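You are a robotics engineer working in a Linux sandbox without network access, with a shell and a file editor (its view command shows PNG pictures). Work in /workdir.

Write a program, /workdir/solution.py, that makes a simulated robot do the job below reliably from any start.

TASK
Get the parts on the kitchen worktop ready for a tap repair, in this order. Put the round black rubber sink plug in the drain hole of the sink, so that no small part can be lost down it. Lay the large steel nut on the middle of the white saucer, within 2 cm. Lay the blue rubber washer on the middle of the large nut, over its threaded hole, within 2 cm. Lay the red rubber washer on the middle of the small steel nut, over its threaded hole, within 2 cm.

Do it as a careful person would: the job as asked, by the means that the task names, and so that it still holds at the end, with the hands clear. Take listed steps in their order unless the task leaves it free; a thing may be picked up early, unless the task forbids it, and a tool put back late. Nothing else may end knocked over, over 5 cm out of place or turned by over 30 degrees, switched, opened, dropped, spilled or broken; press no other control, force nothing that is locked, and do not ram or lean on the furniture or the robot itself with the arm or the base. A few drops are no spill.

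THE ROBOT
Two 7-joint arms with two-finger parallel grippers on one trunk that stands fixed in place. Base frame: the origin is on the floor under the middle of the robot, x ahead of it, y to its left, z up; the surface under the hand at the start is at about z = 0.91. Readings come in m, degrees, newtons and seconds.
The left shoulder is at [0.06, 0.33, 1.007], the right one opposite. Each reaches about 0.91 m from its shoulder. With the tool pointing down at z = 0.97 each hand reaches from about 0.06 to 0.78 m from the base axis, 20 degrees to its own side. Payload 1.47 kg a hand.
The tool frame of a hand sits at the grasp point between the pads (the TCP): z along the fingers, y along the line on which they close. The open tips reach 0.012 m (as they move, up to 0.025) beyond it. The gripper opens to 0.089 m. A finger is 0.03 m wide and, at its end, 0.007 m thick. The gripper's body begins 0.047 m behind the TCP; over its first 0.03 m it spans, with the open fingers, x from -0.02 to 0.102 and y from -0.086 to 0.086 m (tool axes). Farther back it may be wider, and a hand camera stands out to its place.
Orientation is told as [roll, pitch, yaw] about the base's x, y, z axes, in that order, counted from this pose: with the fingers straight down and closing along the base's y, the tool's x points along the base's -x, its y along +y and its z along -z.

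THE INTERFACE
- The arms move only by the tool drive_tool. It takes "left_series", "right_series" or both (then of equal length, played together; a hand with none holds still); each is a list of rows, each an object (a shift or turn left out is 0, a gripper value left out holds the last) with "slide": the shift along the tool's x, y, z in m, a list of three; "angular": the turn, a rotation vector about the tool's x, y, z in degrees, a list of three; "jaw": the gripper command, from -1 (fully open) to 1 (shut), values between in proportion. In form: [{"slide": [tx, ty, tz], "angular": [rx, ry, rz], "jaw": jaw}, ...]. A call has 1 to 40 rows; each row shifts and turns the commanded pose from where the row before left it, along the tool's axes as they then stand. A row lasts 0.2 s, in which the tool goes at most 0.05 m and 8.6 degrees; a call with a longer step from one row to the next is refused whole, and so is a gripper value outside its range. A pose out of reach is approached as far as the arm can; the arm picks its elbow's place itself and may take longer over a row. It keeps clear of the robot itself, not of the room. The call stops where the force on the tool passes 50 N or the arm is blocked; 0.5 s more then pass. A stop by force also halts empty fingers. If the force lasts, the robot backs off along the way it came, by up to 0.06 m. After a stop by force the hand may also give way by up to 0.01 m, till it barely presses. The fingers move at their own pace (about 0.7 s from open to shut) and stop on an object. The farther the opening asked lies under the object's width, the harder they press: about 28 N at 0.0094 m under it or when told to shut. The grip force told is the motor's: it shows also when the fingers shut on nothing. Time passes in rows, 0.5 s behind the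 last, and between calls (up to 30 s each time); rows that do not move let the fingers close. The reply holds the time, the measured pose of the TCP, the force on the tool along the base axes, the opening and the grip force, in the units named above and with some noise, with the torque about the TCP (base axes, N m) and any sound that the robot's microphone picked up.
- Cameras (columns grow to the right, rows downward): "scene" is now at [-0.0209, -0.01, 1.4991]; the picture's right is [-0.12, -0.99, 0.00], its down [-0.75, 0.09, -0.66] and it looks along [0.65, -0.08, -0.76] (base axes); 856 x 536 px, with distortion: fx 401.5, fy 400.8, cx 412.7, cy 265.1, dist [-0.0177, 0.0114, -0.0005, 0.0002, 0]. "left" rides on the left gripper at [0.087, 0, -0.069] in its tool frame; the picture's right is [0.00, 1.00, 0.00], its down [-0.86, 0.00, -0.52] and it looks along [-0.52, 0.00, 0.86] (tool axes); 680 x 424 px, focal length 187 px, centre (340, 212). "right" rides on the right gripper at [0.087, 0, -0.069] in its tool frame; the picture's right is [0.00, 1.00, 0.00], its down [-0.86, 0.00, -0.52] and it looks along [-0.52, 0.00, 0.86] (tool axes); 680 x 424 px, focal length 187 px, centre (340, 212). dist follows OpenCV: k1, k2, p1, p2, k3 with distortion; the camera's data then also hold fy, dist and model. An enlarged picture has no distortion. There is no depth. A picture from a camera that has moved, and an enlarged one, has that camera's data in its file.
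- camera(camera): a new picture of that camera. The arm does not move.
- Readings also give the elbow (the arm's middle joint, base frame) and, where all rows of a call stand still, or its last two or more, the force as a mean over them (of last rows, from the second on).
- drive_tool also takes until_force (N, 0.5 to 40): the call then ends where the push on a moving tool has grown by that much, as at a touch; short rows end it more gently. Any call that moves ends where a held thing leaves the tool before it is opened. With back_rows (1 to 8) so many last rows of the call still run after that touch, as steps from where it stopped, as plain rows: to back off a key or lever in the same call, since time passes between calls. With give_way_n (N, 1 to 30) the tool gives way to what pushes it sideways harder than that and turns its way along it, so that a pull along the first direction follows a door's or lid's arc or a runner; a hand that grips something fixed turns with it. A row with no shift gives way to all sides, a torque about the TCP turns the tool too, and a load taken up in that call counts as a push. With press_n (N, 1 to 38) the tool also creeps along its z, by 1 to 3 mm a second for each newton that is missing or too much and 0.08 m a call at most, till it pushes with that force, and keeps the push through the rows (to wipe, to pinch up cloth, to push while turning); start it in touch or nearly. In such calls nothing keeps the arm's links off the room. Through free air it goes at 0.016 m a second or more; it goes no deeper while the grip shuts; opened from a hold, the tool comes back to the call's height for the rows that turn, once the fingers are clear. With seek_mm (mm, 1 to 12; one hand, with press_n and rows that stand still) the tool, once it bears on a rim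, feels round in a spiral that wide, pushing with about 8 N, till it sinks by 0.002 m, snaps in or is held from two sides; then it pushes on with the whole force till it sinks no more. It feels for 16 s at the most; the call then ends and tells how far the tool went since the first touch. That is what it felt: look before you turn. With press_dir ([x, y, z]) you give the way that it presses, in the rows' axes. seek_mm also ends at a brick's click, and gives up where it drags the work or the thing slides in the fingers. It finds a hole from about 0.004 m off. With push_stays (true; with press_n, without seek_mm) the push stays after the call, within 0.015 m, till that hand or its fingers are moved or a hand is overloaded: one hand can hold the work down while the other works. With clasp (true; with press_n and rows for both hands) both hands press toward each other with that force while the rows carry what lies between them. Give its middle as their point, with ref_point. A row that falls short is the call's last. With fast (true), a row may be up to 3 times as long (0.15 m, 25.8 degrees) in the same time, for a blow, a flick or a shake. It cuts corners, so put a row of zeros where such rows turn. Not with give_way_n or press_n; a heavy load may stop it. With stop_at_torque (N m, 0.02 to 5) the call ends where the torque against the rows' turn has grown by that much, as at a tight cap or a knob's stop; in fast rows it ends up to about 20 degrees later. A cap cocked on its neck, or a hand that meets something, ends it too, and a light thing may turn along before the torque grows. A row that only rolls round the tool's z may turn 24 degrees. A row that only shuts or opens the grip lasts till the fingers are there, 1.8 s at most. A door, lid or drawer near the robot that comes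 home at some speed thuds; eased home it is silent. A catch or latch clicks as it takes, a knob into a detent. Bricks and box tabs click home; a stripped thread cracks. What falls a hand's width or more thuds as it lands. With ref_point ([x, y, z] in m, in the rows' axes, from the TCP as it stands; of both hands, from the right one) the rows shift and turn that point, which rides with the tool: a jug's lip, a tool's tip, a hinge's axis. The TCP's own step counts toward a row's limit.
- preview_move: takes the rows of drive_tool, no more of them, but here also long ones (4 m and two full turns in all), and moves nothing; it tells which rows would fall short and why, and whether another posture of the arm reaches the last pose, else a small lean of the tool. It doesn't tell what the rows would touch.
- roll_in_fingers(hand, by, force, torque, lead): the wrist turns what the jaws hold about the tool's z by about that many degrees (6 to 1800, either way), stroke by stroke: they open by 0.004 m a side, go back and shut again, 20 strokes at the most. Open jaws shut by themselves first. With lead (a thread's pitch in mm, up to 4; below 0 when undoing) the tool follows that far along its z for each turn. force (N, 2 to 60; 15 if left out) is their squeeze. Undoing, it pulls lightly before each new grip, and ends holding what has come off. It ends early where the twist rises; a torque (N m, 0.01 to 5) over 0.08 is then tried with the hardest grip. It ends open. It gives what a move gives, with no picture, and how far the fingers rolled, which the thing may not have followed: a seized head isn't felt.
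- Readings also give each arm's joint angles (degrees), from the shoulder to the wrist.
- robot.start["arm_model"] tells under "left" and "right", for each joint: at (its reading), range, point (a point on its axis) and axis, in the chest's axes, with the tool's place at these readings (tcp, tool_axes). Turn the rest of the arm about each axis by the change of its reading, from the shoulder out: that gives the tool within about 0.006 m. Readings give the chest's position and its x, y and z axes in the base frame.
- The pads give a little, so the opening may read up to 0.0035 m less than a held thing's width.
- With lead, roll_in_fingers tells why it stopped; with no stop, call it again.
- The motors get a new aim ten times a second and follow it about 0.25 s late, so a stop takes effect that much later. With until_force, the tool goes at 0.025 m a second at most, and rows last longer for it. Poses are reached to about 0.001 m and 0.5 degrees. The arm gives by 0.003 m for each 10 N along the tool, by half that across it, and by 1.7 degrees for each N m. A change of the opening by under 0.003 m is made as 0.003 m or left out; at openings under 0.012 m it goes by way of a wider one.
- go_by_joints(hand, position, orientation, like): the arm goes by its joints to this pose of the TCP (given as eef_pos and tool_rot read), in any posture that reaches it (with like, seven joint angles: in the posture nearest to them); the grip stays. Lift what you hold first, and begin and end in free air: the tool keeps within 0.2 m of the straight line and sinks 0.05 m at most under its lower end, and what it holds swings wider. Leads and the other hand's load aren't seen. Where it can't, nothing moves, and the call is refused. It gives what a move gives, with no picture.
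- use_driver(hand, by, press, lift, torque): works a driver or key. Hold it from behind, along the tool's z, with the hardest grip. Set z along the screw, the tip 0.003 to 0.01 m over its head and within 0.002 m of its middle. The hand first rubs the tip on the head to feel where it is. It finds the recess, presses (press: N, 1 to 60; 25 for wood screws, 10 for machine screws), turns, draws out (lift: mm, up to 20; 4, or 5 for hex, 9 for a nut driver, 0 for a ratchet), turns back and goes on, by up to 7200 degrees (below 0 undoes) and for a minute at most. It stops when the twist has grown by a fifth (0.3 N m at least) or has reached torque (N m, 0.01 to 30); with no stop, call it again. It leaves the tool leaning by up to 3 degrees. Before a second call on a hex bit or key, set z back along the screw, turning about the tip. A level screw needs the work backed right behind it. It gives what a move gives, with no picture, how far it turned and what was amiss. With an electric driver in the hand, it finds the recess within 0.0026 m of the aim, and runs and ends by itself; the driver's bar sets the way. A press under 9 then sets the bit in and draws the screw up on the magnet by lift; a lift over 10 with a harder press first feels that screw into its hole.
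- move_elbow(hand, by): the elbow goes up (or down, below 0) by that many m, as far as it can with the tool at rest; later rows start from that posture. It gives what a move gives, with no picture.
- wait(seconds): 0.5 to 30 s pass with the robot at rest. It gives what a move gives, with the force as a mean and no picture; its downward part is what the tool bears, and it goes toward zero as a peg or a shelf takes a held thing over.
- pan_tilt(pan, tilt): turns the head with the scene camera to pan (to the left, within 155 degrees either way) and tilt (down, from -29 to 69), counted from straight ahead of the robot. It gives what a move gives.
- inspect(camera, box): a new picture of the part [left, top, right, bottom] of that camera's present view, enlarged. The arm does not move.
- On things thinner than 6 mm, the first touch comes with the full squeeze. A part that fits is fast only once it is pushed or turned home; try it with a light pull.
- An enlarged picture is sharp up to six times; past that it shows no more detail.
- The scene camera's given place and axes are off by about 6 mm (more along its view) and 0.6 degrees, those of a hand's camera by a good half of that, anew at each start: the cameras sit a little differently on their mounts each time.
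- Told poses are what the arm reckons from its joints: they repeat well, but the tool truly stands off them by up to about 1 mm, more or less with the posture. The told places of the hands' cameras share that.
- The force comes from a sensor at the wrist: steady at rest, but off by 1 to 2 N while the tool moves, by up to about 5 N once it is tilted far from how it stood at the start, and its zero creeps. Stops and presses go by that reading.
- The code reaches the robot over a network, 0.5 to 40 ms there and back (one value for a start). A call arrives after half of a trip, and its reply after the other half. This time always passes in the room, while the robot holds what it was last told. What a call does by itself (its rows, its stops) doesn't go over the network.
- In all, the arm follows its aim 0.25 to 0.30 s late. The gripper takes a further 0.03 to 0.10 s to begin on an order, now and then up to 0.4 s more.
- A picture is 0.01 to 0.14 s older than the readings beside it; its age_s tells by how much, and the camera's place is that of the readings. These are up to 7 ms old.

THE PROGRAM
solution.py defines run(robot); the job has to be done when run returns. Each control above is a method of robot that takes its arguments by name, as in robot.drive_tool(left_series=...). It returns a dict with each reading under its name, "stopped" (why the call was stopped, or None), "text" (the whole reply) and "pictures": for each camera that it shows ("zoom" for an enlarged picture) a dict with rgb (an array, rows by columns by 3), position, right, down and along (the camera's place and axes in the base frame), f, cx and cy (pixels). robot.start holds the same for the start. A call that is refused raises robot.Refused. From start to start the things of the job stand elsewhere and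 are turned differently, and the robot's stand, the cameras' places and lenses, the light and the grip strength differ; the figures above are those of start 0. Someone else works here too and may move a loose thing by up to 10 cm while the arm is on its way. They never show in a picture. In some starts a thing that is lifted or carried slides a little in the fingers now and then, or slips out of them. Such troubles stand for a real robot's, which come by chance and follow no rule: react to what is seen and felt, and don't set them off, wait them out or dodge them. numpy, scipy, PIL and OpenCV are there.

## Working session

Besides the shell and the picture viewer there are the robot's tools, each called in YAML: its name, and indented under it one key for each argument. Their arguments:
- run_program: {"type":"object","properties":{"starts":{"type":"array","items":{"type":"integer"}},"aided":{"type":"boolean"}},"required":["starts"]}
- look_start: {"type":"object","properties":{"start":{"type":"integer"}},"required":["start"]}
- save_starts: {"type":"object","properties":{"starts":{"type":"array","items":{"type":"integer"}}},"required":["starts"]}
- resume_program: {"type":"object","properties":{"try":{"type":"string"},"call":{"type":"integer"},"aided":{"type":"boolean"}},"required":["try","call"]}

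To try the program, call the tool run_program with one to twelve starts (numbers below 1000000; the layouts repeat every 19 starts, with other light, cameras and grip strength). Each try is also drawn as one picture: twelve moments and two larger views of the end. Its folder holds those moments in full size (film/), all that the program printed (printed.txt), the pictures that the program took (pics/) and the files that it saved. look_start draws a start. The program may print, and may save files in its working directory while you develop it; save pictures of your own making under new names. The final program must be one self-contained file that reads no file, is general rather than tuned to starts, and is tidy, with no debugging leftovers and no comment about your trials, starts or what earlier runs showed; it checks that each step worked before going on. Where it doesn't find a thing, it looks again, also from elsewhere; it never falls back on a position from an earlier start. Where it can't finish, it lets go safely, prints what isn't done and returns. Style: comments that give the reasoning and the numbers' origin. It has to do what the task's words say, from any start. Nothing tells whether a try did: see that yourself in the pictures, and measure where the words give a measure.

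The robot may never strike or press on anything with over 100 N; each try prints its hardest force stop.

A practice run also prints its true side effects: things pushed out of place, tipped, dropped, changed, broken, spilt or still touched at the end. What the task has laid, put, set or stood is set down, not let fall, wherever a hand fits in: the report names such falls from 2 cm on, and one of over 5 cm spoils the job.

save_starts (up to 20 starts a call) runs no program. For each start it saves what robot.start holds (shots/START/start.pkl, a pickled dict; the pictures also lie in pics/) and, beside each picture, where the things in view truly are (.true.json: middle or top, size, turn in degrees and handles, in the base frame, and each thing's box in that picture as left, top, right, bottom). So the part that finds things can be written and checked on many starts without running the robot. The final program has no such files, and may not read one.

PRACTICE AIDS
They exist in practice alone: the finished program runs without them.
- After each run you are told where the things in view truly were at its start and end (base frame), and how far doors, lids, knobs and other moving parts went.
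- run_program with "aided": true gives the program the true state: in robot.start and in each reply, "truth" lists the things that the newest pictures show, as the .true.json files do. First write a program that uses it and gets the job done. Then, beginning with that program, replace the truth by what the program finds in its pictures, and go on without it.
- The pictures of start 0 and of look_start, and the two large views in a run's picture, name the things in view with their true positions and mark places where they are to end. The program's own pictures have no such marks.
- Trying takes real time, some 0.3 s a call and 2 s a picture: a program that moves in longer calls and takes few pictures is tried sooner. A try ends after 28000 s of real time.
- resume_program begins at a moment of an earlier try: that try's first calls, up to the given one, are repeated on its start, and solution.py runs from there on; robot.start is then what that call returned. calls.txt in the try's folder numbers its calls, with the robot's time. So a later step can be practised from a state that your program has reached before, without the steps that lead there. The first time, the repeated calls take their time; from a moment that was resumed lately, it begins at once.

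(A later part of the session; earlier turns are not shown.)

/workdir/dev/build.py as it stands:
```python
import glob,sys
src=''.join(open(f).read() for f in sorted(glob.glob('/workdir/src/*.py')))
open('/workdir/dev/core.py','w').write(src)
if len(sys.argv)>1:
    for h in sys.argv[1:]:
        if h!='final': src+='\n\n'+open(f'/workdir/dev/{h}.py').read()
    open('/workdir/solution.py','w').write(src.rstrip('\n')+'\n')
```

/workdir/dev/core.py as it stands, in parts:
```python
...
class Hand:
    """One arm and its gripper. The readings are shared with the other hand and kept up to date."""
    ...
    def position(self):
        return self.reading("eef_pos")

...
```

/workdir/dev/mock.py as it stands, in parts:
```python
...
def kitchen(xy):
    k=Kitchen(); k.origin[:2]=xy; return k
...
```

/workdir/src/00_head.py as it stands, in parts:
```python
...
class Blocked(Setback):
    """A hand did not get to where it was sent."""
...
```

```bash
cd /workdir && sed -n 252,385p src/60_job.py
```

```text
    def grasps(self, hand, kind, seat):
        """Stances in which a hand might take a thing, and their merits."""
        grasp, thing = kind.grasp, self.known[kind]
        planner = hand.planner(grasp.opening, alone=True)
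        at_seat = self.rate(planner, kind, seat, all_stances(HEADINGS, grasp.tilts))
        at_seat = at_seat.reshape(len(grasp.tilts), -1).max(1)

        def judge(stances):
            room = self.rate(planner, kind, thing, stances)
            later = np.interp(stances[:, 1] / DEG, grasp.tilts, at_seat)
            # A grasp that does not fit at the seat costs a stop on the way and a second grasp.
            cost = np.where(later >= 1.5 * LEAST_ROOM, 0.4 * (AMPLE_ROOM - later), 0.012)
            cost += np.abs(stances[:, 1:]) @ (grasp.tilt_cost, 0.02, 0.003)
            hover = approaches(kind, thing, stances)[:, 0]
            eyes = hover[:, :3] + tool_axes(hover) @ CAMERA_IN_TOOL
            cost += 0.03 * (1 - self.kitchen.share_in_sight(eyes, thing.foot)) + 0.004 * hand.parked
            # Seen across the saucer's rim, a thing beside it is hidden or seems to lie on it.
            sight = thing.foot + np.multiply.outer((0.05, 0.09, 0.13), eyes - thing.foot)
            cost += 0.02 * (self.ground(kind, sight) > sight[..., 2]).any(0)
            # A look from under 50 degrees tells poorly how far off the thing lies.
            steep = (eyes - thing.foot)[:, 2] / np.linalg.norm(eyes - thing.foot, axis=1)
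            cost += 0.03 * np.maximum(np.sin(50 * DEG) - steep, 0) + 0.06 * self.held_up(kind, stances)
            for foot, heading in self.missed:
                if np.linalg.norm(foot - thing.foot) < 0.01:
                    cost += 0.01 * np.cos(stances[:, 0] - heading) ** 8
            # The less room there is, the more it alone counts.
            return room, (self.ease(hand, thing.foot, stances) - cost) * np.maximum(room / AMPLE_ROOM, 0.2)

        stances = squared(kind, thing, all_stances(HEADINGS, grasp.tilts, grasp.rolls, grasp.shares))
        stances = np.unique(stances.round(6), axis=0)
        room, liking = judge(stances)
        # In a tight place the room is in a narrow range, which is sought round the best stances so far.
        limits = [(end(grasp.tilts) * DEG, end(grasp.rolls) * DEG, end(-0.6, 0.6)) for end in (min, max)]
        for spread in (1, 0.6, 0.3) if kind is PLUG and room.max() > -0.03 else ():
            best = stances[np.argsort(room + liking)[-10:]].repeat(20, axis=0)
            more = RANDOM.normal(best, spread * np.array([0.15, 0.1, 0.1, 0.5]))
            more[:, 1:] = np.clip(more[:, 1:], *limits)
            stances = np.vstack([stances, more])
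            room, liking = np.hstack([(room, liking), judge(more)])
        return stances, merit(room, liking, TIGHT_ROOM)

    def hover_over(self, kind, seat):
        """Bring open fingers over a thing, till two looks in a row agree; return the hand and its stance."""
        for choosy in (True, True, False, False):
            thing = self.find(kind)
            hand, stances, merits = max(((hand, *self.grasps(hand, kind, seat)) for hand in self.hands),
                                        key=lambda choice: choice[2].max())
            hand.other.park()
            hand.set_opening(kind.grasp.opening)
            try:
                stance = stances[[hand.travel(approaches(kind, thing, stances), merits)]]
            except NoWay:
                # Seen from afar, it may be 0.02 off, and so seem to lie in a tighter place than it does.
                hand.park()
                self.look_closely(self.go_and_see(thing.foot), kind)
                continue
            # A new sighting may call for another stance, but the going to and fro has to end.
            room = self.rate(hand.planner(), kind, thing, stance)[0] if choosy else TIGHT_ROOM
            least = min(LEAST_ROOM, room - 0.001)
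            most = self.held_up(kind, stance)[0] + (0.4 if choosy else np.inf)
            self.calibrate(hand)
            for look in range(3):
                try:
                    before, thing = thing, self.look_closely(hand, kind)
                except Setback:
                    self.missed.append((thing.foot, stance[0, 0]))
                    raise
                stance, shift = squared(kind, thing, stance), np.linalg.norm(thing.foot - before.foot)
                if (shift > 0.025 or self.rate(hand.planner(), kind, thing, stance)[0] < least
                        or self.held_up(kind, stance)[0] > most):
                    break
                if look and shift < 0.003:
                    return hand, stance
                hand.go(approaches(kind, thing, stance)[0, 0])
        raise Setback(f"no hand could be lined up with the {kind.name}")

    def pick(self, kind, seat):
        grasp = kind.grasp
        hand, stance = self.hover_over(kind, seat)
        if self.on_slope(kind):
            self.sweep_in(hand, kind)
            hand, stance = self.hover_over(kind, seat)
        hover, _, near, _ = approaches(kind, self.known[kind], stance)[0]
        hand.go(near)
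        # Beside a washer that lies on a nut the fingertips touch nothing, and stop 0.004 under it.
        bottom = near[2] - FEEL - grasp.gap - 0.004
        hand.feel_down(near[2] - bottom)
        if grasp.narrowed:
            hand.set_opening(grasp.narrowed)
            hand.feel_down(hand.aim[2] - bottom)
        if grasp.gap:
            hand.go(shifted(hand.aim, grasp.gap * UP))
        hand.set_opening(grasp.width - grasp.squeeze)
        if hand.holding and abs(hand.opening - grasp.width) < 0.005:
            self.take_up(hand, kind, stance)
        else:
            hand.set_opening(grasp.opening)
        hand.go(near)
        hand.go(hover)
        if not self.held:
            self.missed.append((self.known[kind].foot, stance[0, 0]))
            raise Setback(f"the fingers missed the {kind.name}")

    def on_slope(self, kind):
        """Whether a washer lies snug on the saucer's slope, where the fingertips cannot get at its edge."""
        if kind not in WASHERS or SAUCER not in self.known:
            return False
        distance, height = self.off_middle(kind, SAUCER), (self.known[kind].foot - self.known[SAUCER].foot)[2]
        return (0.027 < distance < SAUCER.radius                            # too far out for its floor
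                and height < np.interp(distance, *SAUCER.top) + 0.005)      # and not propped on the nut

    def sweep_in(self, hand, kind):
        """Push a washer down the slope to the saucer's floor, with a corner of the shut fingers."""
        middle, distance = self.known[SAUCER].foot, self.off_middle(kind, SAUCER)
        outward = (self.known[kind].foot - middle) * (1, 1, 0) / distance
        (_, inner, outer), (_, low, high) = SAUCER.top
        slope = (high - low) / (outer - inner)
        # The corner runs 0.001 over the slope, and the rest of the fingertips is raised off it.
        ends = np.array([[distance + kind.radius + 0.008], [inner - 0.001]])
        corners = middle + ends * outward + (low + 0.001 + slope * (ends - inner)) * UP
        options = []
        for way in (1, -1):
            angles = np.arctan2(way * outward[1], way * outward[0]), way * (np.arctan(slope) + 5 * DEG), 0
            poses = np.column_stack([corners, [angles] * 2])
            poses[:, :3] -= tool_axes(poses) @ (-way * FINGER_WIDTH / 2, 0, tip_length(0))
            options.append([shifted(poses[0], 0.025 * UP), *poses, shifted(poses[1], HOVER * UP)])
        options = np.array(options)
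        hand.set_opening(0)
        for pose in options[hand.travel(options, merit(hand.planner().rate(options), 0, TIGHT_ROOM)), 1:]:
            hand.go(pose)
        self.known[kind] = Sighting(corners[1] - kind.radius * outward)
        if LARGE_NUT in self.known and self.off_middle(LARGE_NUT, SAUCER) < inner:      # it gets pushed too
            self.look_closely(self.go_and_see(middle), LARGE_NUT)
```

```bash
cd /workdir && cat src/00_head.py src/30_hand.py; cat dev/t_side.py
```

```text
"""Get the parts on the kitchen worktop ready for a tap repair.

The sink plug goes in the drain, the large nut on the saucer, the blue washer on the large nut and
the red washer on the small nut, in this order.

The head camera finds the sink, which places a model of the fitted kitchen. Every move is planned
against that model. A loose thing is looked for with the head and the hand cameras, and looked at
again from just above it before the fingers go down, since someone may have moved it. Heights are
felt, not trusted. A step counts as done only when a picture shows the thing in its place.

Lengths are in metres and angles in radians. A pose is [x, y, z, heading, tilt, roll] of the
TCP. The hand's camera is on the side that the heading points to, a positive tilt swings the
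fingertips that way, and a positive roll swings them to the left of it.
"""
from collections import Counter, namedtuple
from contextlib import contextmanager, suppress
from dataclasses import dataclass, field, replace
from functools import partial
from itertools import islice, product

import cv2
import numpy as np
from scipy import ndimage
from scipy.spatial.distance import cdist
from scipy.spatial.transform import Rotation

HANDS = ("left", "right")
UP = np.array([0.0, 0.0, 1.0])
DEG = np.pi / 180
RANDOM = np.random.default_rng(0)


class Setback(Exception):
    """A step did not work; the message says why."""


class Blocked(Setback):
    """A hand did not get to where it was sent."""


class NoWay(Setback):
    """No way to the goal was found, and nothing has moved."""


class NotFound(Setback):
    """A search has come to nothing."""


@contextmanager
def reported():
    """Print a setback and go on."""
    try:
        yield
    except Setback as why:
        print(f"Setback: {why}.")


# --------------------------------------------------------------------------------------------------
# Moving a hand
# --------------------------------------------------------------------------------------------------

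TOOL_AT_REST = np.diag([-1.0, 1.0, -1.0])       # the tool's axes at roll, pitch and yaw zero
BRISK, GENTLE, CREEP = 0.028, 0.01, 0.003       # strides of a row; 0.03 is the longest turn allowed
TOUCH = 2.5                                     # N, just over the force sensor's error in motion
BUMP = 10                                       # N, over its error with the tool tilted far as well
CAREFUL_ROOM = 0.02                             # with less room, a leg goes slowly and feels for a bump


class Hand:
    """One arm and its gripper. The readings are shared with the other hand and kept up to date."""

    def __init__(self, robot, readings, name, kitchen):
        self.robot, self.readings, self.name, self.kitchen = robot, readings, name, kitchen
        self.side = 1 if name == "left" else -1
        self.arm = Arm(readings["arm_model"][name], readings["chest position"], self.side)
        self.other = None
        self.aim = self.pose                    # the commanded pose, from which rows count
        self.way_in = None                      # the corners of its last long way
        self.parked = False
        self.asked = FULL_OPENING
        self.camera_error = np.zeros(3)
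        self.camera_fit = 0.2                   # how well the fingers bore that out; chance gives 0.1
        self.load = np.zeros((0, 4))            # balls round a held thing, in the tool's axes

    def reading(self, what):
        return np.array(self.readings[f"{self.name}_{what}"], float)

    @property
    def position(self):
        return self.reading("eef_pos")

    @property
    def axes(self):
        return Rotation.from_euler("xyz", self.reading("tool_rot") * DEG).as_matrix() @ TOOL_AT_REST

    @property
    def eye(self):
        return self.position + self.axes @ CAMERA_IN_TOOL

    @property
    def pose(self):
        return as_poses(self.position, self.axes)

    @property
    def joints(self):
        return self.reading("joint angles") * DEG

    @property
    def opening(self):
        return float(self.reading("width"))

    @property
    def holding(self):
        """Empty fingers reach the opening that was asked; the least squeeze used is 0.004."""
        return self.opening > self.asked + 0.0015

    def balls(self):
        centres, radii, _ = self.arm.balls(self.joints[None], finger_balls(self.opening))
        return np.column_stack([centres[0], radii])

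    def planner(self, opening=None, alone=False):
        """Alone, it counts on the other arm to make way, which that arm's shoulder cannot do."""
        fingers = np.vstack([finger_balls(opening or self.opening), self.load])
        return Planner(self.kitchen, self.arm, self.joints, self.pose, fingers,
                       [(*self.other.arm.shoulder, SHOULDER_RADIUS)] if alone else self.other.balls())

    def drive(self, rows, **options):
        """Play the rows, 40 to a call, and return why they were stopped, or None."""
        self.parked = False
        for first in range(0, len(rows), 40):
            try:
                reply = self.robot.drive_tool(**{f"{self.name}_series": rows[first:first + 40]}, **options)
            except self.robot.Refused as why:
                return f"refused: {why}"
            self.readings.update(reply)
            if reply["stopped"]:
                return reply["stopped"]
        return None

    def set_opening(self, opening):
        if opening != self.asked:
            self.asked = opening
            self.drive([{"jaw": 1 - 2 * opening / FULL_OPENING}])

    def glide(self, goal, step, **options):
        """Go straight to a pose, turning the shorter way, and return why it stopped, or None."""
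        start = goal - between(self.aim, goal)
        poses = subdivide(np.array([[start, goal]]), step)[0]
        axes = tool_axes(poses)
        slides = np.einsum("nij,ni->nj", axes[:-1], np.diff(poses[:, :3], axis=0))
        turns = Rotation.from_matrix(axes[:-1].swapaxes(1, 2) @ axes[1:]).as_rotvec() / DEG
        rows = []
        for slide, turn in zip(slides, turns):
            parts = int(np.linalg.norm(turn) / 8.5) + 1
            rows += parts * [{"slide": (slide / parts).tolist(), "angular": (turn / parts).tolist()}]
        stopped = self.drive(rows, **options)
        # After a stop the robot counts from the place on the line that the tool got to.
        line = np.linspace(start, goal, 400)
        self.aim = line[stride(between(line, self.pose)).argmin() if stopped else -1]
        return stopped

    def go(self, goal, careful=True):
        """Go straight to a pose through free air; back off and complain if something is in the way."""
        start, held = self.aim, self.holding
        stopped = self.glide(goal, GENTLE, until_force=BUMP) if careful else self.glide(goal, BRISK)
        if stopped and not (held and not self.holding):
            back = between(self.aim, start)
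            self.glide(self.aim + back * min(1, 0.02 / (stride(back) + 1e-6)), GENTLE)
        # Taking over a share of a small miss keeps the rows' rounding from adding up.
        miss = between(self.aim, self.pose)
        self.aim = self.aim + miss * (0.3 if stride(miss) < 0.004 else 1)
        if held and not self.holding:
            raise Setback("it slipped out of the fingers")
        if stopped:
            raise Blocked(f"the {self.name} hand was stopped on its way ({stopped})")
        if stride(miss) > 0.01:
            raise Blocked(f"the {self.name} hand fell short of its aim")

    def feel_down(self, depth, force=TOUCH):
        """Sink by up to this depth, and tell whether something was touched."""
        return self.glide(shifted(self.aim, -depth * UP), CREEP, until_force=force) is not None

    def travel(self, options, merits, fall=None):
        """Go to the first pose of the best option that a way leads to, and return its index."""
        planner = self.planner()
        merits = np.array(merits, float)
        for _ in range(4):
            if merits.max() == -np.inf:
                break
            best = merits.argmax()
            corners = planner.route(options[best], self.way_in, fall)
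            if corners is not None:
                if stride(corners[-1] - corners[0]) > 0.08:
                    self.way_in = corners
                for corner, room in planner.legs(corners):
                    self.go(corner, careful=room < CAREFUL_ROOM or not self.kitchen.surveyed)
                return best
            # Options much like this one would be shut off in the same way.
            goals = planner.unwound(options[:, 0])
            merits[stride(goals - goals[best]) < 0.08] = -np.inf
        raise NoWay(f"no clear way for the {self.name} hand")

    def park(self):
        """Draw the hand back to its own side, with the wrist unwound and the elbow up."""
        if self.parked:
            return
        options = np.array([[[x, self.side * y, z, turn * DEG, 0, 0]] for x in (0.22, 0.28, 0.34)
                            for y in (0.12, 0.2, 0.28, 0.36, 0.44, 0.52) for z in (1.02, 1.1)
                            for turn in range(-120, 121, 40)])
        room = self.planner().rate(options)
        aside = self.side * options[:, 0, 1] - options[:, 0, 0]
        self.travel(options, merit(room, 0.02 * aside - 0.002 * np.abs(options[:, 0, 3])))
        if abs(self.joints[2]) < 90 * DEG:
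            self.readings.update(self.robot.move_elbow(hand=self.name, by=0.1))
        self.parked = True


def merit(room, liking, least=LEAST_ROOM):
    """Rank options by their room plus a liking, in metres of room that it is worth."""
    return np.where(room >= least, room + liking, -np.inf)


# experiment: stand the large nut on its side on purpose, to practise the recovery
STEPS = STEPS[1:2]
Job.review = lambda self: None
ATTEMPTS = 28
_PLACES = ['in saucer', 'by saucer', 'in saucer', 'by washer', 'front', 'in saucer', 'free']
_line_up = Job.line_up; _LAST = []
_grasps = Job.grasps
def _gr(self, hand, kind, seat):
    stances, merits = _grasps(self, hand, kind, seat)
    _LAST[:] = [kind]
    if _PLACES and kind is LARGE_NUT: merits = merits - 1.0 * (np.abs(stances[:, 1] / DEG + 30) > 1)
    return stances, merits
Job.grasps = _gr
def _stand(self, target):
    hand, kind, tilt, foot = self.held
    if not _PLACES or _LAST[0] is STANDING_NUT or abs(tilt / DEG + 30) > 1: return _line_up(self, target)
    what = _PLACES.pop(0); rng = np.random.default_rng(len(self.robot.log))
    for _ in range(300):
        a = rng.uniform(0, 6.28); d = np.array([np.cos(a), np.sin(a), 0]); o = self.kitchen.origin
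        p = {'free': o + (rng.uniform(-.2, 0), rng.uniform(-.9, -.55), 0), 'by saucer': self.find(SAUCER).foot + (0.067 + kind.radius * 1.3) * d,
             'by washer': self.find(BLUE_WASHER).foot + 0.045 * d, 'front': o + (-.255, rng.uniform(-.9, -.55), 0), 'in saucer': self.find(SAUCER).foot + .012 * d}[what]
        p = self.on_surface(p)
        if what == 'in saucer': p[2] += .0045; break
        if p[0] - o[0] > -.265 and all(np.linalg.norm((p - s.foot)[:2]) > k.radius + 0.022 for k, s in self.known.items()): break
    mid = foot + .0065 * upright(-30 * DEG); corner = np.array([-0.015, 0, tip_length(kind.grasp.width)])
    up = upright(60 * DEG); low = min((corner - mid) @ up, -.012)
    self.held = self.held._replace(tilt=60 * DEG, foot=mid + low * up)
    stance = self.carry_to(Sighting(p), 0)
    if stance is None: print('no stance'); self.held = Hold(hand, kind, tilt, foot); return _line_up(self, target)
    hover, _, near, _ = approaches(kind, Sighting(p), stance, self.held.foot)[0]
    hand.go(near); hand.feel_down(0.02); hand.set_opening(kind.grasp.opening); self.robot.wait(seconds=1)
    hand.go(shifted(hand.aim, 0.05 * UP)); self.robot.camera(camera=hand.name)
    t = self.robot.T[_NAMES[kind.name]]
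    print('STOOD', len(self.robot.log), kind.name, what, np.round(t['centre'], 3), 'tilt', t['tilt'], 'head', round(stance[0, 0] / DEG), 'drop', round(-low - .012, 3))
    raise Setback('dropped')
Job.line_up = _stand
_lay = Job.lay
def _again(self, step):
    try: _lay(self, step)
    finally:
        t = self.robot.T['m sixteen nut']; print('   nut', len(self.robot.log), np.round(t['centre'], 3), t['tilt'], 'saucer', np.round(self.robot.T.get('saucer', t)['centre'], 3))
    if _PLACES: self.done.clear()
Job.lay = _again
_take = Job.take_up
def _tk(self, hand, kind, stance):
    if kind is STANDING_NUT: print('  GRIP', len(self.robot.log), (stance[0] / DEG).round(), 'width', hand.opening)
    _take(self, hand, kind, stance)
Job.take_up = _tk
```

```bash
cd /workdir && sed -i "s/^_PLACES = .*/_PLACES = ['free', 'in saucer', 'by washer']/" dev/t_side.py && python3 dev/build.py log check verb t_side && ls runs | tail -3
```

```text
046_start200
046_start205
047_start284
```

run_program:
  starts: [191,193]
  aided: true

```text
start 191: the program ran to its end; ended at 460 s after 212 calls; force stops 0; side effects: none; picture: runs/048_start191/film.png
truly, at the start (base frame, m): sink plug middle [0.602, -0.128, 0.925], turned 114.0 degrees; sink outlet top [0.525, 0.345, 0.767], turned -90.0 degrees; m sixteen nut middle [0.262, -0.445, 0.916], turned -7.0 degrees; saucer middle [0.413, -0.299, 0.919], turned 168.0 degrees; trap washer middle [0.287, -0.216, 0.911], turned 119.0 degrees; hose washer middle [0.469, -0.575, 0.911], turned 154.0 degrees; m ten nut middle [0.537, -0.444, 0.914], turned 151.0 degrees; key tag middle [0.32, -0.519, 0.911], turned 0.0 degrees; kettle lid middle [0.661, -0.639, 1.136], turned to -0.0 degrees (shut 0.0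, open 82.0); sponge middle [0.582, 0.6, 0.926]; kettle middle [0.666, -0.664, 1.03], turned -78.0 degrees; kettle switch middle [0.58, -0.707, 0.948], turned to 0.0 degrees (shut 0.0, open 14.0); tea towel middle [0.021, 0.615, 1.019], its own corners [[0.029, 0.648, 0.643], [0.017, 0.59, 0.647], [-0.019, 0.6, 1.242], [0.023, 0.649, 1.228]], 4% lying open; dish cloth middle [0.608, 0.105, 0.997], its own corners [[0.633, 0.07, 0.944], [0.598, 0.156, 0.957], [0.579, 0.151, 0.958], [0.611, 0.064, 0.945]], 20% lying open; kettle base middle [0.66, -0.635, 0.921], turned -78.0 degrees; washing-up liquid bottle middle [0.715, 0.6, 1.04], turned -48.0 degrees
truly, at the end (base frame, m): sink plug middle [0.602, -0.128, 0.925], turned 114.0 degrees; m sixteen nut middle [0.415, -0.295, 0.921], turned -61.0 degrees; saucer middle [0.413, -0.299, 0.919], turned 168.0 degrees; trap washer middle [0.287, -0.216, 0.911], turned 119.0 degrees; hose washer middle [0.469, -0.575, 0.911], turned 154.0 degrees; m ten nut middle [0.537, -0.444, 0.914], turned 151.0 degrees; key tag middle [0.32, -0.519, 0.911], turned 0.0 degrees; dishwasher start key middle [0.248, -0.315, 0.815], slid to -0.0 (shut 0.0, open 0.003); cutlery drawer middle [0.448, -0.74, 0.797], slid to 0.0 (shut 0.0, open 0.42); kettle switch middle [0.58, -0.707, 0.948], turned to 0.0 degrees (shut 0.0, open 14.0)
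truly, parts that move: kettle lid turns from 0 (shut) to 82 (open) degrees: -0 at the start, -0 to -0 on the way, -0 at the end; kettle switch turns from 0 (shut) to 14 (open) degrees: 0 at the start, 0 to 0 on the way, 0 at the end; dishwasher start key slides from 0 (shut) to 3 (open) mm: -0 at the start, -0 to -0 on the way, -0 at the end; cutlery drawer slides from 0 (shut) to 420 (open) mm: 0 at the start, 0 to 0 on the way, 0 at the end; tap lever turns from 0 (shut) to 28 (open) degrees: -0 at the start, -0 to -0 on the way, -0 at the end; dishwasher quick key slides from 0 (shut) to 3 (open) mm: -0 at the start, -0 to -0 on the way, -0 at the end; dishwasher rinse key slides from 0 (shut) to 3 (open) mm: -0 at the start, -0 to -0 on the way, -0 at the end; portion drawer slides from 0 (shut) to 420 (open) mm: 0 at the start, 0 to 0 on the way, 0 at the end
   nut 55 [ 0.383 -0.49   0.922] 90 saucer [ 0.413 -0.299  0.919]
Setback: it slipped out of the fingers.
   nut 57 [ 0.383 -0.49   0.922] 90 saucer [ 0.413 -0.299  0.919]
Setback: the large nut has tipped over.
  GRIP 69 [147.  30.   0.   0.] width 0.0288
The large nut is on the saucer, 0.006 m from its middle.
   nut 87 [ 0.408 -0.301  0.921] 180 saucer [ 0.413 -0.299  0.919]
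   nut 102 [ 0.422 -0.296  0.921] 180 saucer [ 0.413 -0.299  0.919]
Setback: it slipped out of the fingers.
STOOD 126 large nut in saucer [ 0.424 -0.302  0.927] tilt 90 head 270 drop 0.012
   nut 126 [ 0.424 -0.302  0.927] 90 saucer [ 0.413 -0.299  0.919]
Setback: dropped.
   nut 127 [ 0.424 -0.302  0.927] 90 saucer [ 0.413 -0.299  0.919]
Setback: the large nut has tipped over.
  GRIP 145 [93. 50.  0.  0.] width 0.0288
   nut 148 [ 0.419 -0.318  0.921] 180 saucer [ 0.413 -0.299  0.919]
Setback: it slipped out of the fingers.
   nut 169 [ 0.423 -0.318  0.921] 180 saucer [ 0.413 -0.299  0.919]
Setback: the fingers missed the large nut.
STOOD 187 large nut by washer [ 0.298 -0.183  0.922] tilt 90 head 84 drop 0.012
   nut 187 [ 0.298 -0.183  0.922] 90 saucer [ 0.413 -0.299  0.919]
Setback: dropped.
   nut 188 [ 0.298 -0.183  0.922] 90 saucer [ 0.413 -0.299  0.919]
Setback: the large nut has tipped over.
  GRIP 197 [87. 30.  0.  0.] width 0.0288
The large nut is on the saucer, 0.003 m from its middle.
   nut 211 [ 0.415 -0.295  0.921] 180 saucer [ 0.413 -0.299  0.919]
cpu 100 wall 386

start 193: the program ran to its end; ended at 250 s after 118 calls; force stops 0; side effects: none; picture: runs/048_start193/film.png
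truly, at the start (base frame, m): sink plug middle [0.52, 0.051, 0.925], turned -70.0 degrees; sink outlet top [0.525, 0.345, 0.767], turned -90.0 degrees; m sixteen nut middle [0.383, -0.463, 0.916], turned -160.0 degrees; saucer middle [0.53, -0.358, 0.919], turned -29.0 degrees; trap washer middle [0.294, -0.384, 0.911], turned -60.0 degrees; hose washer middle [0.364, -0.522, 0.911], turned 147.0 degrees; m ten nut middle [0.452, -0.61, 0.914], turned 119.0 degrees; tap lever middle [0.623, 0.026, 1.064], turned to -0.0 degrees (shut 0.0, open 28.0); key tag middle [0.32, -0.558, 0.911], turned 0.0 degrees; dish cloth middle [0.608, 0.105, 0.997], its own corners [[0.633, 0.07, 0.944], [0.598, 0.156, 0.957], [0.579, 0.151, 0.958], [0.611, 0.064, 0.945]], 20% lying open; kettle lid middle [0.661, -0.639, 1.136], turned to -0.0 degrees (shut 0.0, open 82.0); kettle middle [0.666, -0.664, 1.03], turned -78.0 degrees; kettle switch middle [0.58, -0.707, 0.948], turned to 0.0 degrees (shut 0.0, open 14.0); kettle base middle [0.66, -0.635, 0.921], turned -78.0 degrees; dishwasher start key middle [0.248, -0.315, 0.815], slid to -0.0 (shut 0.0, open 0.003); kettle cord middle [0.747, -0.266, 0.945]
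truly, at the end (base frame, m): sink plug middle [0.52, 0.051, 0.925], turned -70.0 degrees; sink outlet top [0.525, 0.345, 0.767], turned -90.0 degrees; m sixteen nut middle [0.531, -0.359, 0.921], turned 169.0 degrees; saucer middle [0.53, -0.358, 0.919], turned -28.0 degrees; trap washer middle [0.294, -0.384, 0.911], turned -60.0 degrees; hose washer middle [0.364, -0.522, 0.911], turned 147.0 degrees; m ten nut middle [0.452, -0.61, 0.914], turned 119.0 degrees; key tag middle [0.32, -0.558, 0.911], turned 0.0 degrees; dishwasher start key middle [0.248, -0.315, 0.815], slid to -0.0 (shut 0.0, open 0.003); cutlery drawer middle [0.448, -0.74, 0.797], slid to 0.0 (shut 0.0, open 0.42); sponge middle [0.582, 0.6, 0.926]; kettle switch middle [0.58, -0.707, 0.948], turned to 0.0 degrees (shut 0.0, open 14.0)
truly, parts that move: tap lever turns from 0 (shut) to 28 (open) degrees: -0 at the start, -0 to -0 on the way, -0 at the end; kettle lid turns from 0 (shut) to 82 (open) degrees: -0 at the start, -0 to -0 on the way, -0 at the end; kettle switch turns from 0 (shut) to 14 (open) degrees: 0 at the start, 0 to 0 on the way, 0 at the end; dishwasher start key slides from 0 (shut) to 3 (open) mm: -0 at the start, -0 to -0 on the way, -0 at the end; cutlery drawer slides from 0 (shut) to 420 (open) mm: 0 at the start, 0 to 0 on the way, 0 at the end
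STOOD 39 large nut free [ 0.421 -0.438  0.916] tilt 180 head 24 drop 0.012
   nut 39 [ 0.421 -0.438  0.916] 180 saucer [ 0.53  -0.358  0.919]
Setback: dropped.
STOOD 58 large nut in saucer [ 0.511 -0.352  0.921] tilt 0 head 342 drop 0.012
   nut 58 [ 0.511 -0.352  0.921] 0 saucer [ 0.53  -0.358  0.919]
Setback: dropped.
STOOD 80 large nut by washer [ 0.311 -0.433  0.922] tilt 90 head 30 drop 0.012
   nut 80 [ 0.311 -0.433  0.922] 90 saucer [ 0.53  -0.358  0.919]
Setback: dropped.
   nut 81 [ 0.311 -0.433  0.922] 90 saucer [ 0.53  -0.358  0.919]
Setback: the large nut has tipped over.
  GRIP 90 [27. 40.  0.  0.] width 0.0288
   nut 92 [ 0.316 -0.436  0.922] 90 saucer [ 0.53  -0.358  0.919]
Setback: it slipped out of the fingers.
   nut 93 [ 0.316 -0.436  0.922] 90 saucer [ 0.53  -0.358  0.919]
Setback: the large nut has tipped over.
  GRIP 103 [81. 50.  0.  0.] width 0.0288
The large nut is on the saucer, 0.002 m from its middle.
   nut 117 [ 0.531 -0.359  0.921] 0 saucer [ 0.53  -0.358  0.919]
cpu 52 wall 213
```

```bash
cd /workdir && cat > dev/t_block.py <<'EOF'
# experiment: pretend a stop once while carrying and once on the last way down
_go = Hand.go; _N = {'held': 0, 'empty': 0}
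def _g(self, goal, careful=True):
    _go(self, goal, careful)
    k = 'held' if self.holding else 'empty'
    if self.kitchen.surveyed and self.position[2] < 1.0:
        _N[k] += 1
        if _N[k] in ((3, 9) if k == 'held' else (2, 12)):
            print('FAKE', k, len(self.robot.log), self.position.round(3))
            raise Blocked('fake stop')
Hand.go = _g
EOF
python3 dev/build.py log check verb t_block
```

```text
(no output)
```

run_program:
  starts: [192,195]
  aided: true

```text
start 192: the program ran to its end; ended at 303 s after 194 calls; force stops 0; side effects: none; picture: runs/049_start192/film.png
truly, at the start (base frame, m): sink plug middle [0.714, 0.096, 0.925], turned -53.0 degrees; sink outlet top [0.525, 0.345, 0.767], turned -90.0 degrees; m sixteen nut middle [0.373, -0.243, 0.916], turned 148.0 degrees; saucer middle [0.47, -0.392, 0.919], turned 152.0 degrees; trap washer middle [0.351, -0.359, 0.911], turned -56.0 degrees; hose washer middle [0.264, -0.225, 0.911], turned -105.0 degrees; m ten nut middle [0.441, -0.261, 0.914], turned 135.0 degrees; sponge middle [0.582, 0.6, 0.926]; bottle cap middle [0.715, 0.6, 1.165], turned -48.0 degrees; washing-up liquid bottle middle [0.715, 0.6, 1.04], turned -48.0 degrees; key tag middle [0.357, -0.41, 0.911], turned 0.0 degrees; soap pump middle [0.791, 0.555, 1.125], slid to -0.0 (shut 0.0, open 0.013); dishwasher start key middle [0.248, -0.315, 0.815], slid to -0.0 (shut 0.0, open 0.003); hand soap bottle middle [0.798, 0.574, 1.001], turned -20.0 degrees; tap lever middle [0.623, 0.026, 1.064], turned to -0.0 degrees (shut 0.0, open 28.0); dish cloth middle [0.608, 0.105, 0.997], its own corners [[0.633, 0.07, 0.944], [0.598, 0.156, 0.957], [0.579, 0.151, 0.958], [0.611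, 0.064, 0.945]], 20% lying open
truly, at the end (base frame, m): sink plug middle [0.523, 0.347, 0.78], turned 62.0 degrees; sink outlet top [0.525, 0.345, 0.767], turned -90.0 degrees; m sixteen nut middle [0.471, -0.392, 0.921], turned 145.0 degrees; saucer middle [0.47, -0.392, 0.919], turned 152.0 degrees; trap washer middle [0.47, -0.393, 0.929], turned -104.0 degrees; hose washer middle [0.442, -0.261, 0.919], turned -117.0 degrees; m ten nut middle [0.441, -0.261, 0.914], turned 135.0 degrees; key tag middle [0.357, -0.41, 0.911], turned 0.0 degrees; sponge middle [0.582, 0.6, 0.926]; dishwasher start key middle [0.248, -0.315, 0.815], slid to -0.0 (shut 0.0, open 0.003); dishwasher rinse key middle [0.248, -0.226, 0.835], slid to -0.0 (shut 0.0, open 0.003); checked hand towel middle [-0.108, 0.621, 1.023], its own corners [[-0.215, 0.61, 0.655], [-0.053, 0.595, 0.656], [-0.126, 0.571, 1.222], [-0.098, 0.649, 1.219]], 5% lying open; kettle switch middle [0.58, -0.707, 0.948], turned to 0.0 degrees (shut 0.0, open 14.0); cutlery drawer middle [0.448, -0.74, 0.797], slid to 0.0 (shut 0.0, open 0.42); washing-up liquid bottle middle [0.715, 0.6, 1.04], turned -48.0 degrees
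truly, parts that move: soap pump slides from 0 (shut) to 13 (open) mm: -0 at the start, -0 to -0 on the way, -0 at the end; dishwasher start key slides from 0 (shut) to 3 (open) mm: -0 at the start, -0 to -0 on the way, -0 at the end; tap lever turns from 0 (shut) to 28 (open) degrees: -0 at the start, -0 to -0 on the way, -0 at the end; cutlery drawer slides from 0 (shut) to 420 (open) mm: 0 at the start, 0 to 0 on the way, 0 at the end; kettle switch turns from 0 (shut) to 14 (open) degrees: 0 at the start, 0 to 0 on the way, 0 at the end; dishwasher quick key slides from 0 (shut) to 3 (open) mm: -0 at the start, -0 to -0 on the way, -0 at the end; dishwasher rinse key slides from 0 (shut) to 3 (open) mm: -0 at the start, -0 to -0 on the way, -0 at the end; dishwasher door turns from 0 (shut) to 89 (open) degrees: 0 at the start, 0 to 0 on the way, 0 at the end
FAKE empty 44 [0.717 0.12  0.984]
Setback: fake stop.
FAKE held 60 [0.649 0.234 0.986]
Setback: fake stop.
FAKE held 82 [0.465 0.083 0.953]
Setback: fake stop.
FAKE empty 90 [0.465 0.087 0.985]
Setback: fake stop.
The sink plug is on the drain, 0.004 m from its middle.
The large nut is on the saucer, 0.001 m from its middle.
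The blue washer is on the large nut, 0.001 m from its middle.
The red washer is on the small nut, 0.001 m from its middle.
cpu 47 wall 238

start 195: the program ran to its end; ended at 285 s after 180 calls; force stops 0; side effects: none; picture: runs/049_start195/film.png
truly, at the start (base frame, m): sink plug middle [0.693, -0.082, 0.925], turned -66.0 degrees; sink outlet top [0.525, 0.345, 0.767], turned -90.0 degrees; m sixteen nut middle [0.298, -0.31, 0.916], turned 167.0 degrees; saucer middle [0.558, -0.339, 0.919], turned -119.0 degrees; trap washer middle [0.283, -0.432, 0.911], turned -11.0 degrees; hose washer middle [0.316, -0.501, 0.911], turned 100.0 degrees; m ten nut middle [0.412, -0.37, 0.914], turned -21.0 degrees; key tag middle [0.32, -0.447, 0.911], turned 0.0 degrees; dishwasher start key middle [0.248, -0.315, 0.815], slid to -0.0 (shut 0.0, open 0.003); sponge middle [0.582, 0.6, 0.926]; tea towel middle [0.021, 0.615, 1.019], its own corners [[0.029, 0.648, 0.643], [0.017, 0.59, 0.647], [-0.019, 0.6, 1.242], [0.023, 0.649, 1.228]], 4% lying open; dish cloth middle [0.608, 0.105, 0.997], its own corners [[0.633, 0.07, 0.944], [0.598, 0.156, 0.957], [0.579, 0.151, 0.958], [0.611, 0.064, 0.945]], 20% lying open; kettle lid middle [0.661, -0.639, 1.136], turned to -0.0 degrees (shut 0.0, open 82.0); washing-up liquid bottle middle [0.715, 0.6, 1.04], turned -48.0 degrees
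truly, at the end (base frame, m): sink plug middle [0.524, 0.345, 0.78], turned -38.0 degrees; sink outlet top [0.525, 0.345, 0.767], turned -90.0 degrees; m sixteen nut middle [0.559, -0.338, 0.921], turned 156.0 degrees; saucer middle [0.558, -0.339, 0.919], turned -119.0 degrees; trap washer middle [0.559, -0.339, 0.929], turned -10.0 degrees; hose washer middle [0.413, -0.37, 0.919], turned 102.0 degrees; m ten nut middle [0.412, -0.37, 0.914], turned -21.0 degrees; key tag middle [0.32, -0.447, 0.911], turned 0.0 degrees; tea towel middle [0.021, 0.615, 1.019], its own corners [[0.029, 0.648, 0.643], [0.017, 0.59, 0.647], [-0.019, 0.6, 1.242], [0.023, 0.649, 1.228]], 4% lying open; dishwasher start key middle [0.248, -0.315, 0.815], slid to -0.0 (shut 0.0, open 0.003); sponge middle [0.582, 0.6, 0.926]; cutlery drawer middle [0.448, -0.74, 0.797], slid to 0.0 (shut 0.0, open 0.42); kettle switch middle [0.58, -0.707, 0.948], turned to 0.0 degrees (shut 0.0, open 14.0); washing-up liquid bottle middle [0.715, 0.6, 1.04], turned -48.0 degrees
truly, parts that move: dishwasher start key slides from 0 (shut) to 3 (open) mm: -0 at the start, -0 to -0 on the way, -0 at the end; kettle lid turns from 0 (shut) to 82 (open) degrees: -0 at the start, -0 to -0 on the way, -0 at the end; kettle switch turns from 0 (shut) to 14 (open) degrees: 0 at the start, 0 to 0 on the way, 0 at the end; cutlery drawer slides from 0 (shut) to 420 (open) mm: 0 at the start, 0 to 0 on the way, 0 at the end; tap lever turns from 0 (shut) to 28 (open) degrees: -0 at the start, -0 to -0 on the way, -0 at the end; dishwasher rinse key slides from 0 (shut) to 3 (open) mm: -0 at the start, -0 to -0 on the way, -0 at the end; dishwasher quick key slides from 0 (shut) to 3 (open) mm: -0 at the start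, -0 to -0 on the way, -0 at the end; dishwasher door turns from 0 (shut) to 89 (open) degrees: 0 at the start, 0 to 0 on the way, 0 at the end
FAKE empty 21 [ 0.672 -0.086  0.991]
Setback: fake stop.
FAKE held 38 [0.412 0.291 0.977]
Setback: fake stop.
FAKE held 58 [0.397 0.272 0.98 ]
Setback: fake stop.
FAKE empty 66 [0.385 0.085 0.985]
Setback: fake stop.
The sink plug is on the drain, 0.001 m from its middle.
The large nut is on the saucer, 0.000 m from its middle.
The blue washer is on the large nut, 0.000 m from its middle.
The red washer is on the small nut, 0.001 m from its middle.
cpu 43 wall 222
```

```bash
cd /workdir && python3 dev/build.py final && cp -r src /tmp/src_ctx11 && cp solution.py /tmp/solution_ctx11.py && wc -l solution.py && awk 'length>110' solution.py | wc -l && python3 -m pyflakes solution.py 2>&1 | head; grep -n -i -E "truth|pickle|open\(|\.log|hook|debug|run [0-9]|start [0-9]|trial" solution.py; diff /tmp/solution_run043.py solution.py
```

```text
1711 solution.py
0
python3.13: No module named pyflakes
36a37,40
> class Blocked(Setback):
>     """A hand did not get to where it was sent."""
> 
> 
566c570
<             raise Setback(f"the {self.name} hand was stopped on its way ({stopped})")
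---
>             raise Blocked(f"the {self.name} hand was stopped on its way ({stopped})")
568c572
<             raise Setback(f"the {self.name} hand fell short of its aim")
---
>             raise Blocked(f"the {self.name} hand fell short of its aim")
672a677,679
> # On its side it can be gripped in just one direction. The fingers come in tilted, to turn it flat.
> STANDING_NUT = Kind("standing nut", 0.0145, 0.024, (), "steel", 0.58, sides=2,
>                     grasp=replace(LARGE_NUT.grasp, tilts=range(30, 61, 10), tilt_cost=-0.02))
687a695
> TIPPED = {PLUG: TIPPED_PLUG, LARGE_NUT: STANDING_NUT}           # how they may land after a fall
793a802,803
> GABLES = np.array([[(-0.0126, y, 0.0195), (0, y, 0.0268), (0.0126, y, 0.0195)] for y in (-0.0065, 0.0065)])
> ROOF = np.vstack([GABLES[:, :2], GABLES[:, 1:], GABLES.swapaxes(0, 1)])     # lines of the standing nut
821a832,844
> def line_fits(picture, edges, lines, shifts):
>     """For each shift of some lines in the room, the share of each line that a picture's edges bear out."""
>     u, v = project(picture, np.linspace(lines[:, 0], lines[:, 1], 11)[1:-1] + shifts[:, None, None])
>     across = -np.exp(2j * np.arctan2(v[:, -1:] - v[:, :1], u[:, -1:] - u[:, :1]))
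>     return (ndimage.map_coordinates(edges, (v, u), order=1) / across).real.mean(1)
> 
> 
> def grid(step, count, dimensions):
>     """Points round the origin, count steps to either side along the first so many axes."""
>     steps = step * np.arange(-count, count + 1)
>     return np.stack(np.meshgrid(steps, steps, steps if dimensions == 3 else [0]), -1).reshape(-1, 3)
> 
> 
829,832c852
<     starts, ends = np.vstack([lines, lines * (1, -1, 1)]).swapaxes(0, 1)
<     points = position + np.linspace(starts, ends, 11)[1:-1] @ axes.T
<     u, v = project(picture, points)
<     across = -np.exp(2j * np.arctan2(v[-1] - v[0], u[-1] - u[0]))
---
>     lines = position + np.vstack([lines, lines * (1, -1, 1)]) @ axes.T
836,840c856,857
<         steps = np.arange(-count, count + 1) * step
<         errors = error + np.stack(np.meshgrid(steps, steps, steps), -1).reshape(-1, 3)
<         u, v = project(picture, points - (errors @ axes.T)[:, None, None])
<         edges = ndimage.map_coordinates(ndimage.gaussian_filter(sharp, blur), (v, u), order=1)
<         fits = (edges / across).real.mean((1, 2))
---
>         errors = error + grid(step, count, 3)
>         fits = line_fits(picture, ndimage.gaussian_filter(sharp, blur), lines, -errors @ axes.T).mean(1)
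923,924c940
<     steps = step * np.arange(-count, count + 1)
<     leans = lean + np.array([(x, y, 0) for x in steps for y in steps])
---
>     leans = lean + grid(step, count, 2)
977a994,1019
> def spot_standing_nut(picture, around, reach, settle):
>     """The sighting of the large nut on its side, or None. Its two upper flats look like a roof."""
>     def fits(edges, feet, turns):
>         shares = np.array([line_fits(picture, edges, ROOF @ axes.T, feet)
>                            for axes in Rotation.from_rotvec(np.outer(turns, UP)).as_matrix()])
>         return np.sqrt(np.maximum(shares, 0)).mean(2) ** 2      # with the root, every line has to show
> 
>     # With pixels under 0.0005, the edges would be narrower than the roof's size is exact.
>     pixel = np.linalg.norm(around - picture["position"]) / picture["f"]
>     scale = min(pixel / 0.0005, 1)
>     picture = {**picture, **{key: scale * picture[key] for key in ("f", "cx", "cy")}}
>     sharp = edge_field(cv2.resize(picture["rgb"], None, fx=scale, fy=scale, interpolation=cv2.INTER_AREA))
>     feet, turns = around + grid(0.0025, int(reach / 0.0025), 2), np.arange(0, 180, 15) * DEG
>     rough, sightings = fits(ndimage.gaussian_filter(sharp, 0.001 * scale / pixel), feet, turns), []
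>     for _ in range(6):
>         row, column = np.unravel_index(rough.argmax(), rough.shape)
>         rough[:, np.linalg.norm(feet - feet[column], axis=1) < STANDING_NUT.radius] = 0
>         near_feet = settle(Sighting(feet[column])).foot + grid(0.0004, 8, 2)
>         near_turns = turns[row] + np.arange(-9, 10, 3) * DEG
>         fine = fits(sharp, near_feet, near_turns)
>         row, column = np.unravel_index(fine.argmax(), fine.shape)
>         sightings.append(Sighting(near_feet[column], near_turns[row], fit=fine.max()))
>     best = max(sightings, key=lambda sighting: sighting.fit)
>     return best if best.fit > STANDING_NUT.least_fit else None
> 
> 
1147a1190,1192
>         settle = partial(self.settle, kind, picture["position"])
>         if kind is STANDING_NUT:
>             return spot_standing_nut(picture, around, reach, settle)
1149,1150c1194,1197
<         return spot(picture, kind, around, reach, partial(self.settle, kind, picture["position"]),
<                     partial(self.doubt, kind) if askew else None)
---
>         sighting = spot(picture, kind, around, reach, settle, partial(self.doubt, kind) if askew else None)
>         # Seen at a slant, the end of a standing nut looks just like the top of a lying one.
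>         suspect = sighting and askew and kind is LARGE_NUT
>         return None if suspect and self.sight(picture, STANDING_NUT, sighting.foot, 0.02) else sighting
1186,1189c1233,1236
<                 if kind is PLUG and kind in self.lost:
<                     self.scan(picture, place, PATCH_REACH, [TIPPED_PLUG])
<                     if TIPPED_PLUG in self.known:
<                         raise Setback("the sink plug lies on its back")
---
>                 if kind in TIPPED and kind in self.lost:
>                     self.scan(picture, place, PATCH_REACH, [TIPPED[kind]])
>                     if TIPPED[kind] in self.known:
>                         raise Setback(f"the {kind.name} has tipped over")
1263a1311,1313
>             # Seen across the saucer's rim, a thing beside it is hidden or seems to lie on it.
>             sight = thing.foot + np.multiply.outer((0.05, 0.09, 0.13), eyes - thing.foot)
>             cost += 0.02 * (self.ground(kind, sight) > sight[..., 2]).any(0)
1417c1467
<         tilt, foot = stance[0, 1], foot_in_tool(kind, stance)[0]
---
>         tilt, foot, place = stance[0, 1], foot_in_tool(kind, stance)[0], self.known.pop(kind).foot
1419a1470,1474
>         elif kind is STANDING_NUT:
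>             # Turned by 60 degrees or more, it falls flat when it is let go, and about 0.007 further on.
>             turned = max(tilt - 70 * DEG, min(LARGE_NUT.grasp.tilts) * DEG)
>             foot = foot + (kind.height / 2 + 0.007) * upright(tilt) - 0.013 * upright(turned)
>             kind, tilt = LARGE_NUT, turned
1421c1476
<         self.forget(kind, self.known[kind].foot)
---
>         self.forget(kind, place)
1536c1591
<             self.pick(kind, self.seat(target))
---
>             self.pick(STANDING_NUT if STANDING_NUT in self.known else kind, self.seat(target))
1625a1681,1682
>                 if isinstance(why, Blocked):    # from where it stands, the hand would try the same way again
>                     self.withdraw()
1628,1629c1685,1686
<     def finish(self):
<         """Leave nothing in the fingers, take the hands clear, and tell what is left undone."""
---
>     def withdraw(self):
>         """Leave nothing in the fingers, and take the hands clear."""
1635a1693
>                 self.let_go()
1639a1698,1700
> 
>     def finish(self):
>         self.withdraw()
```

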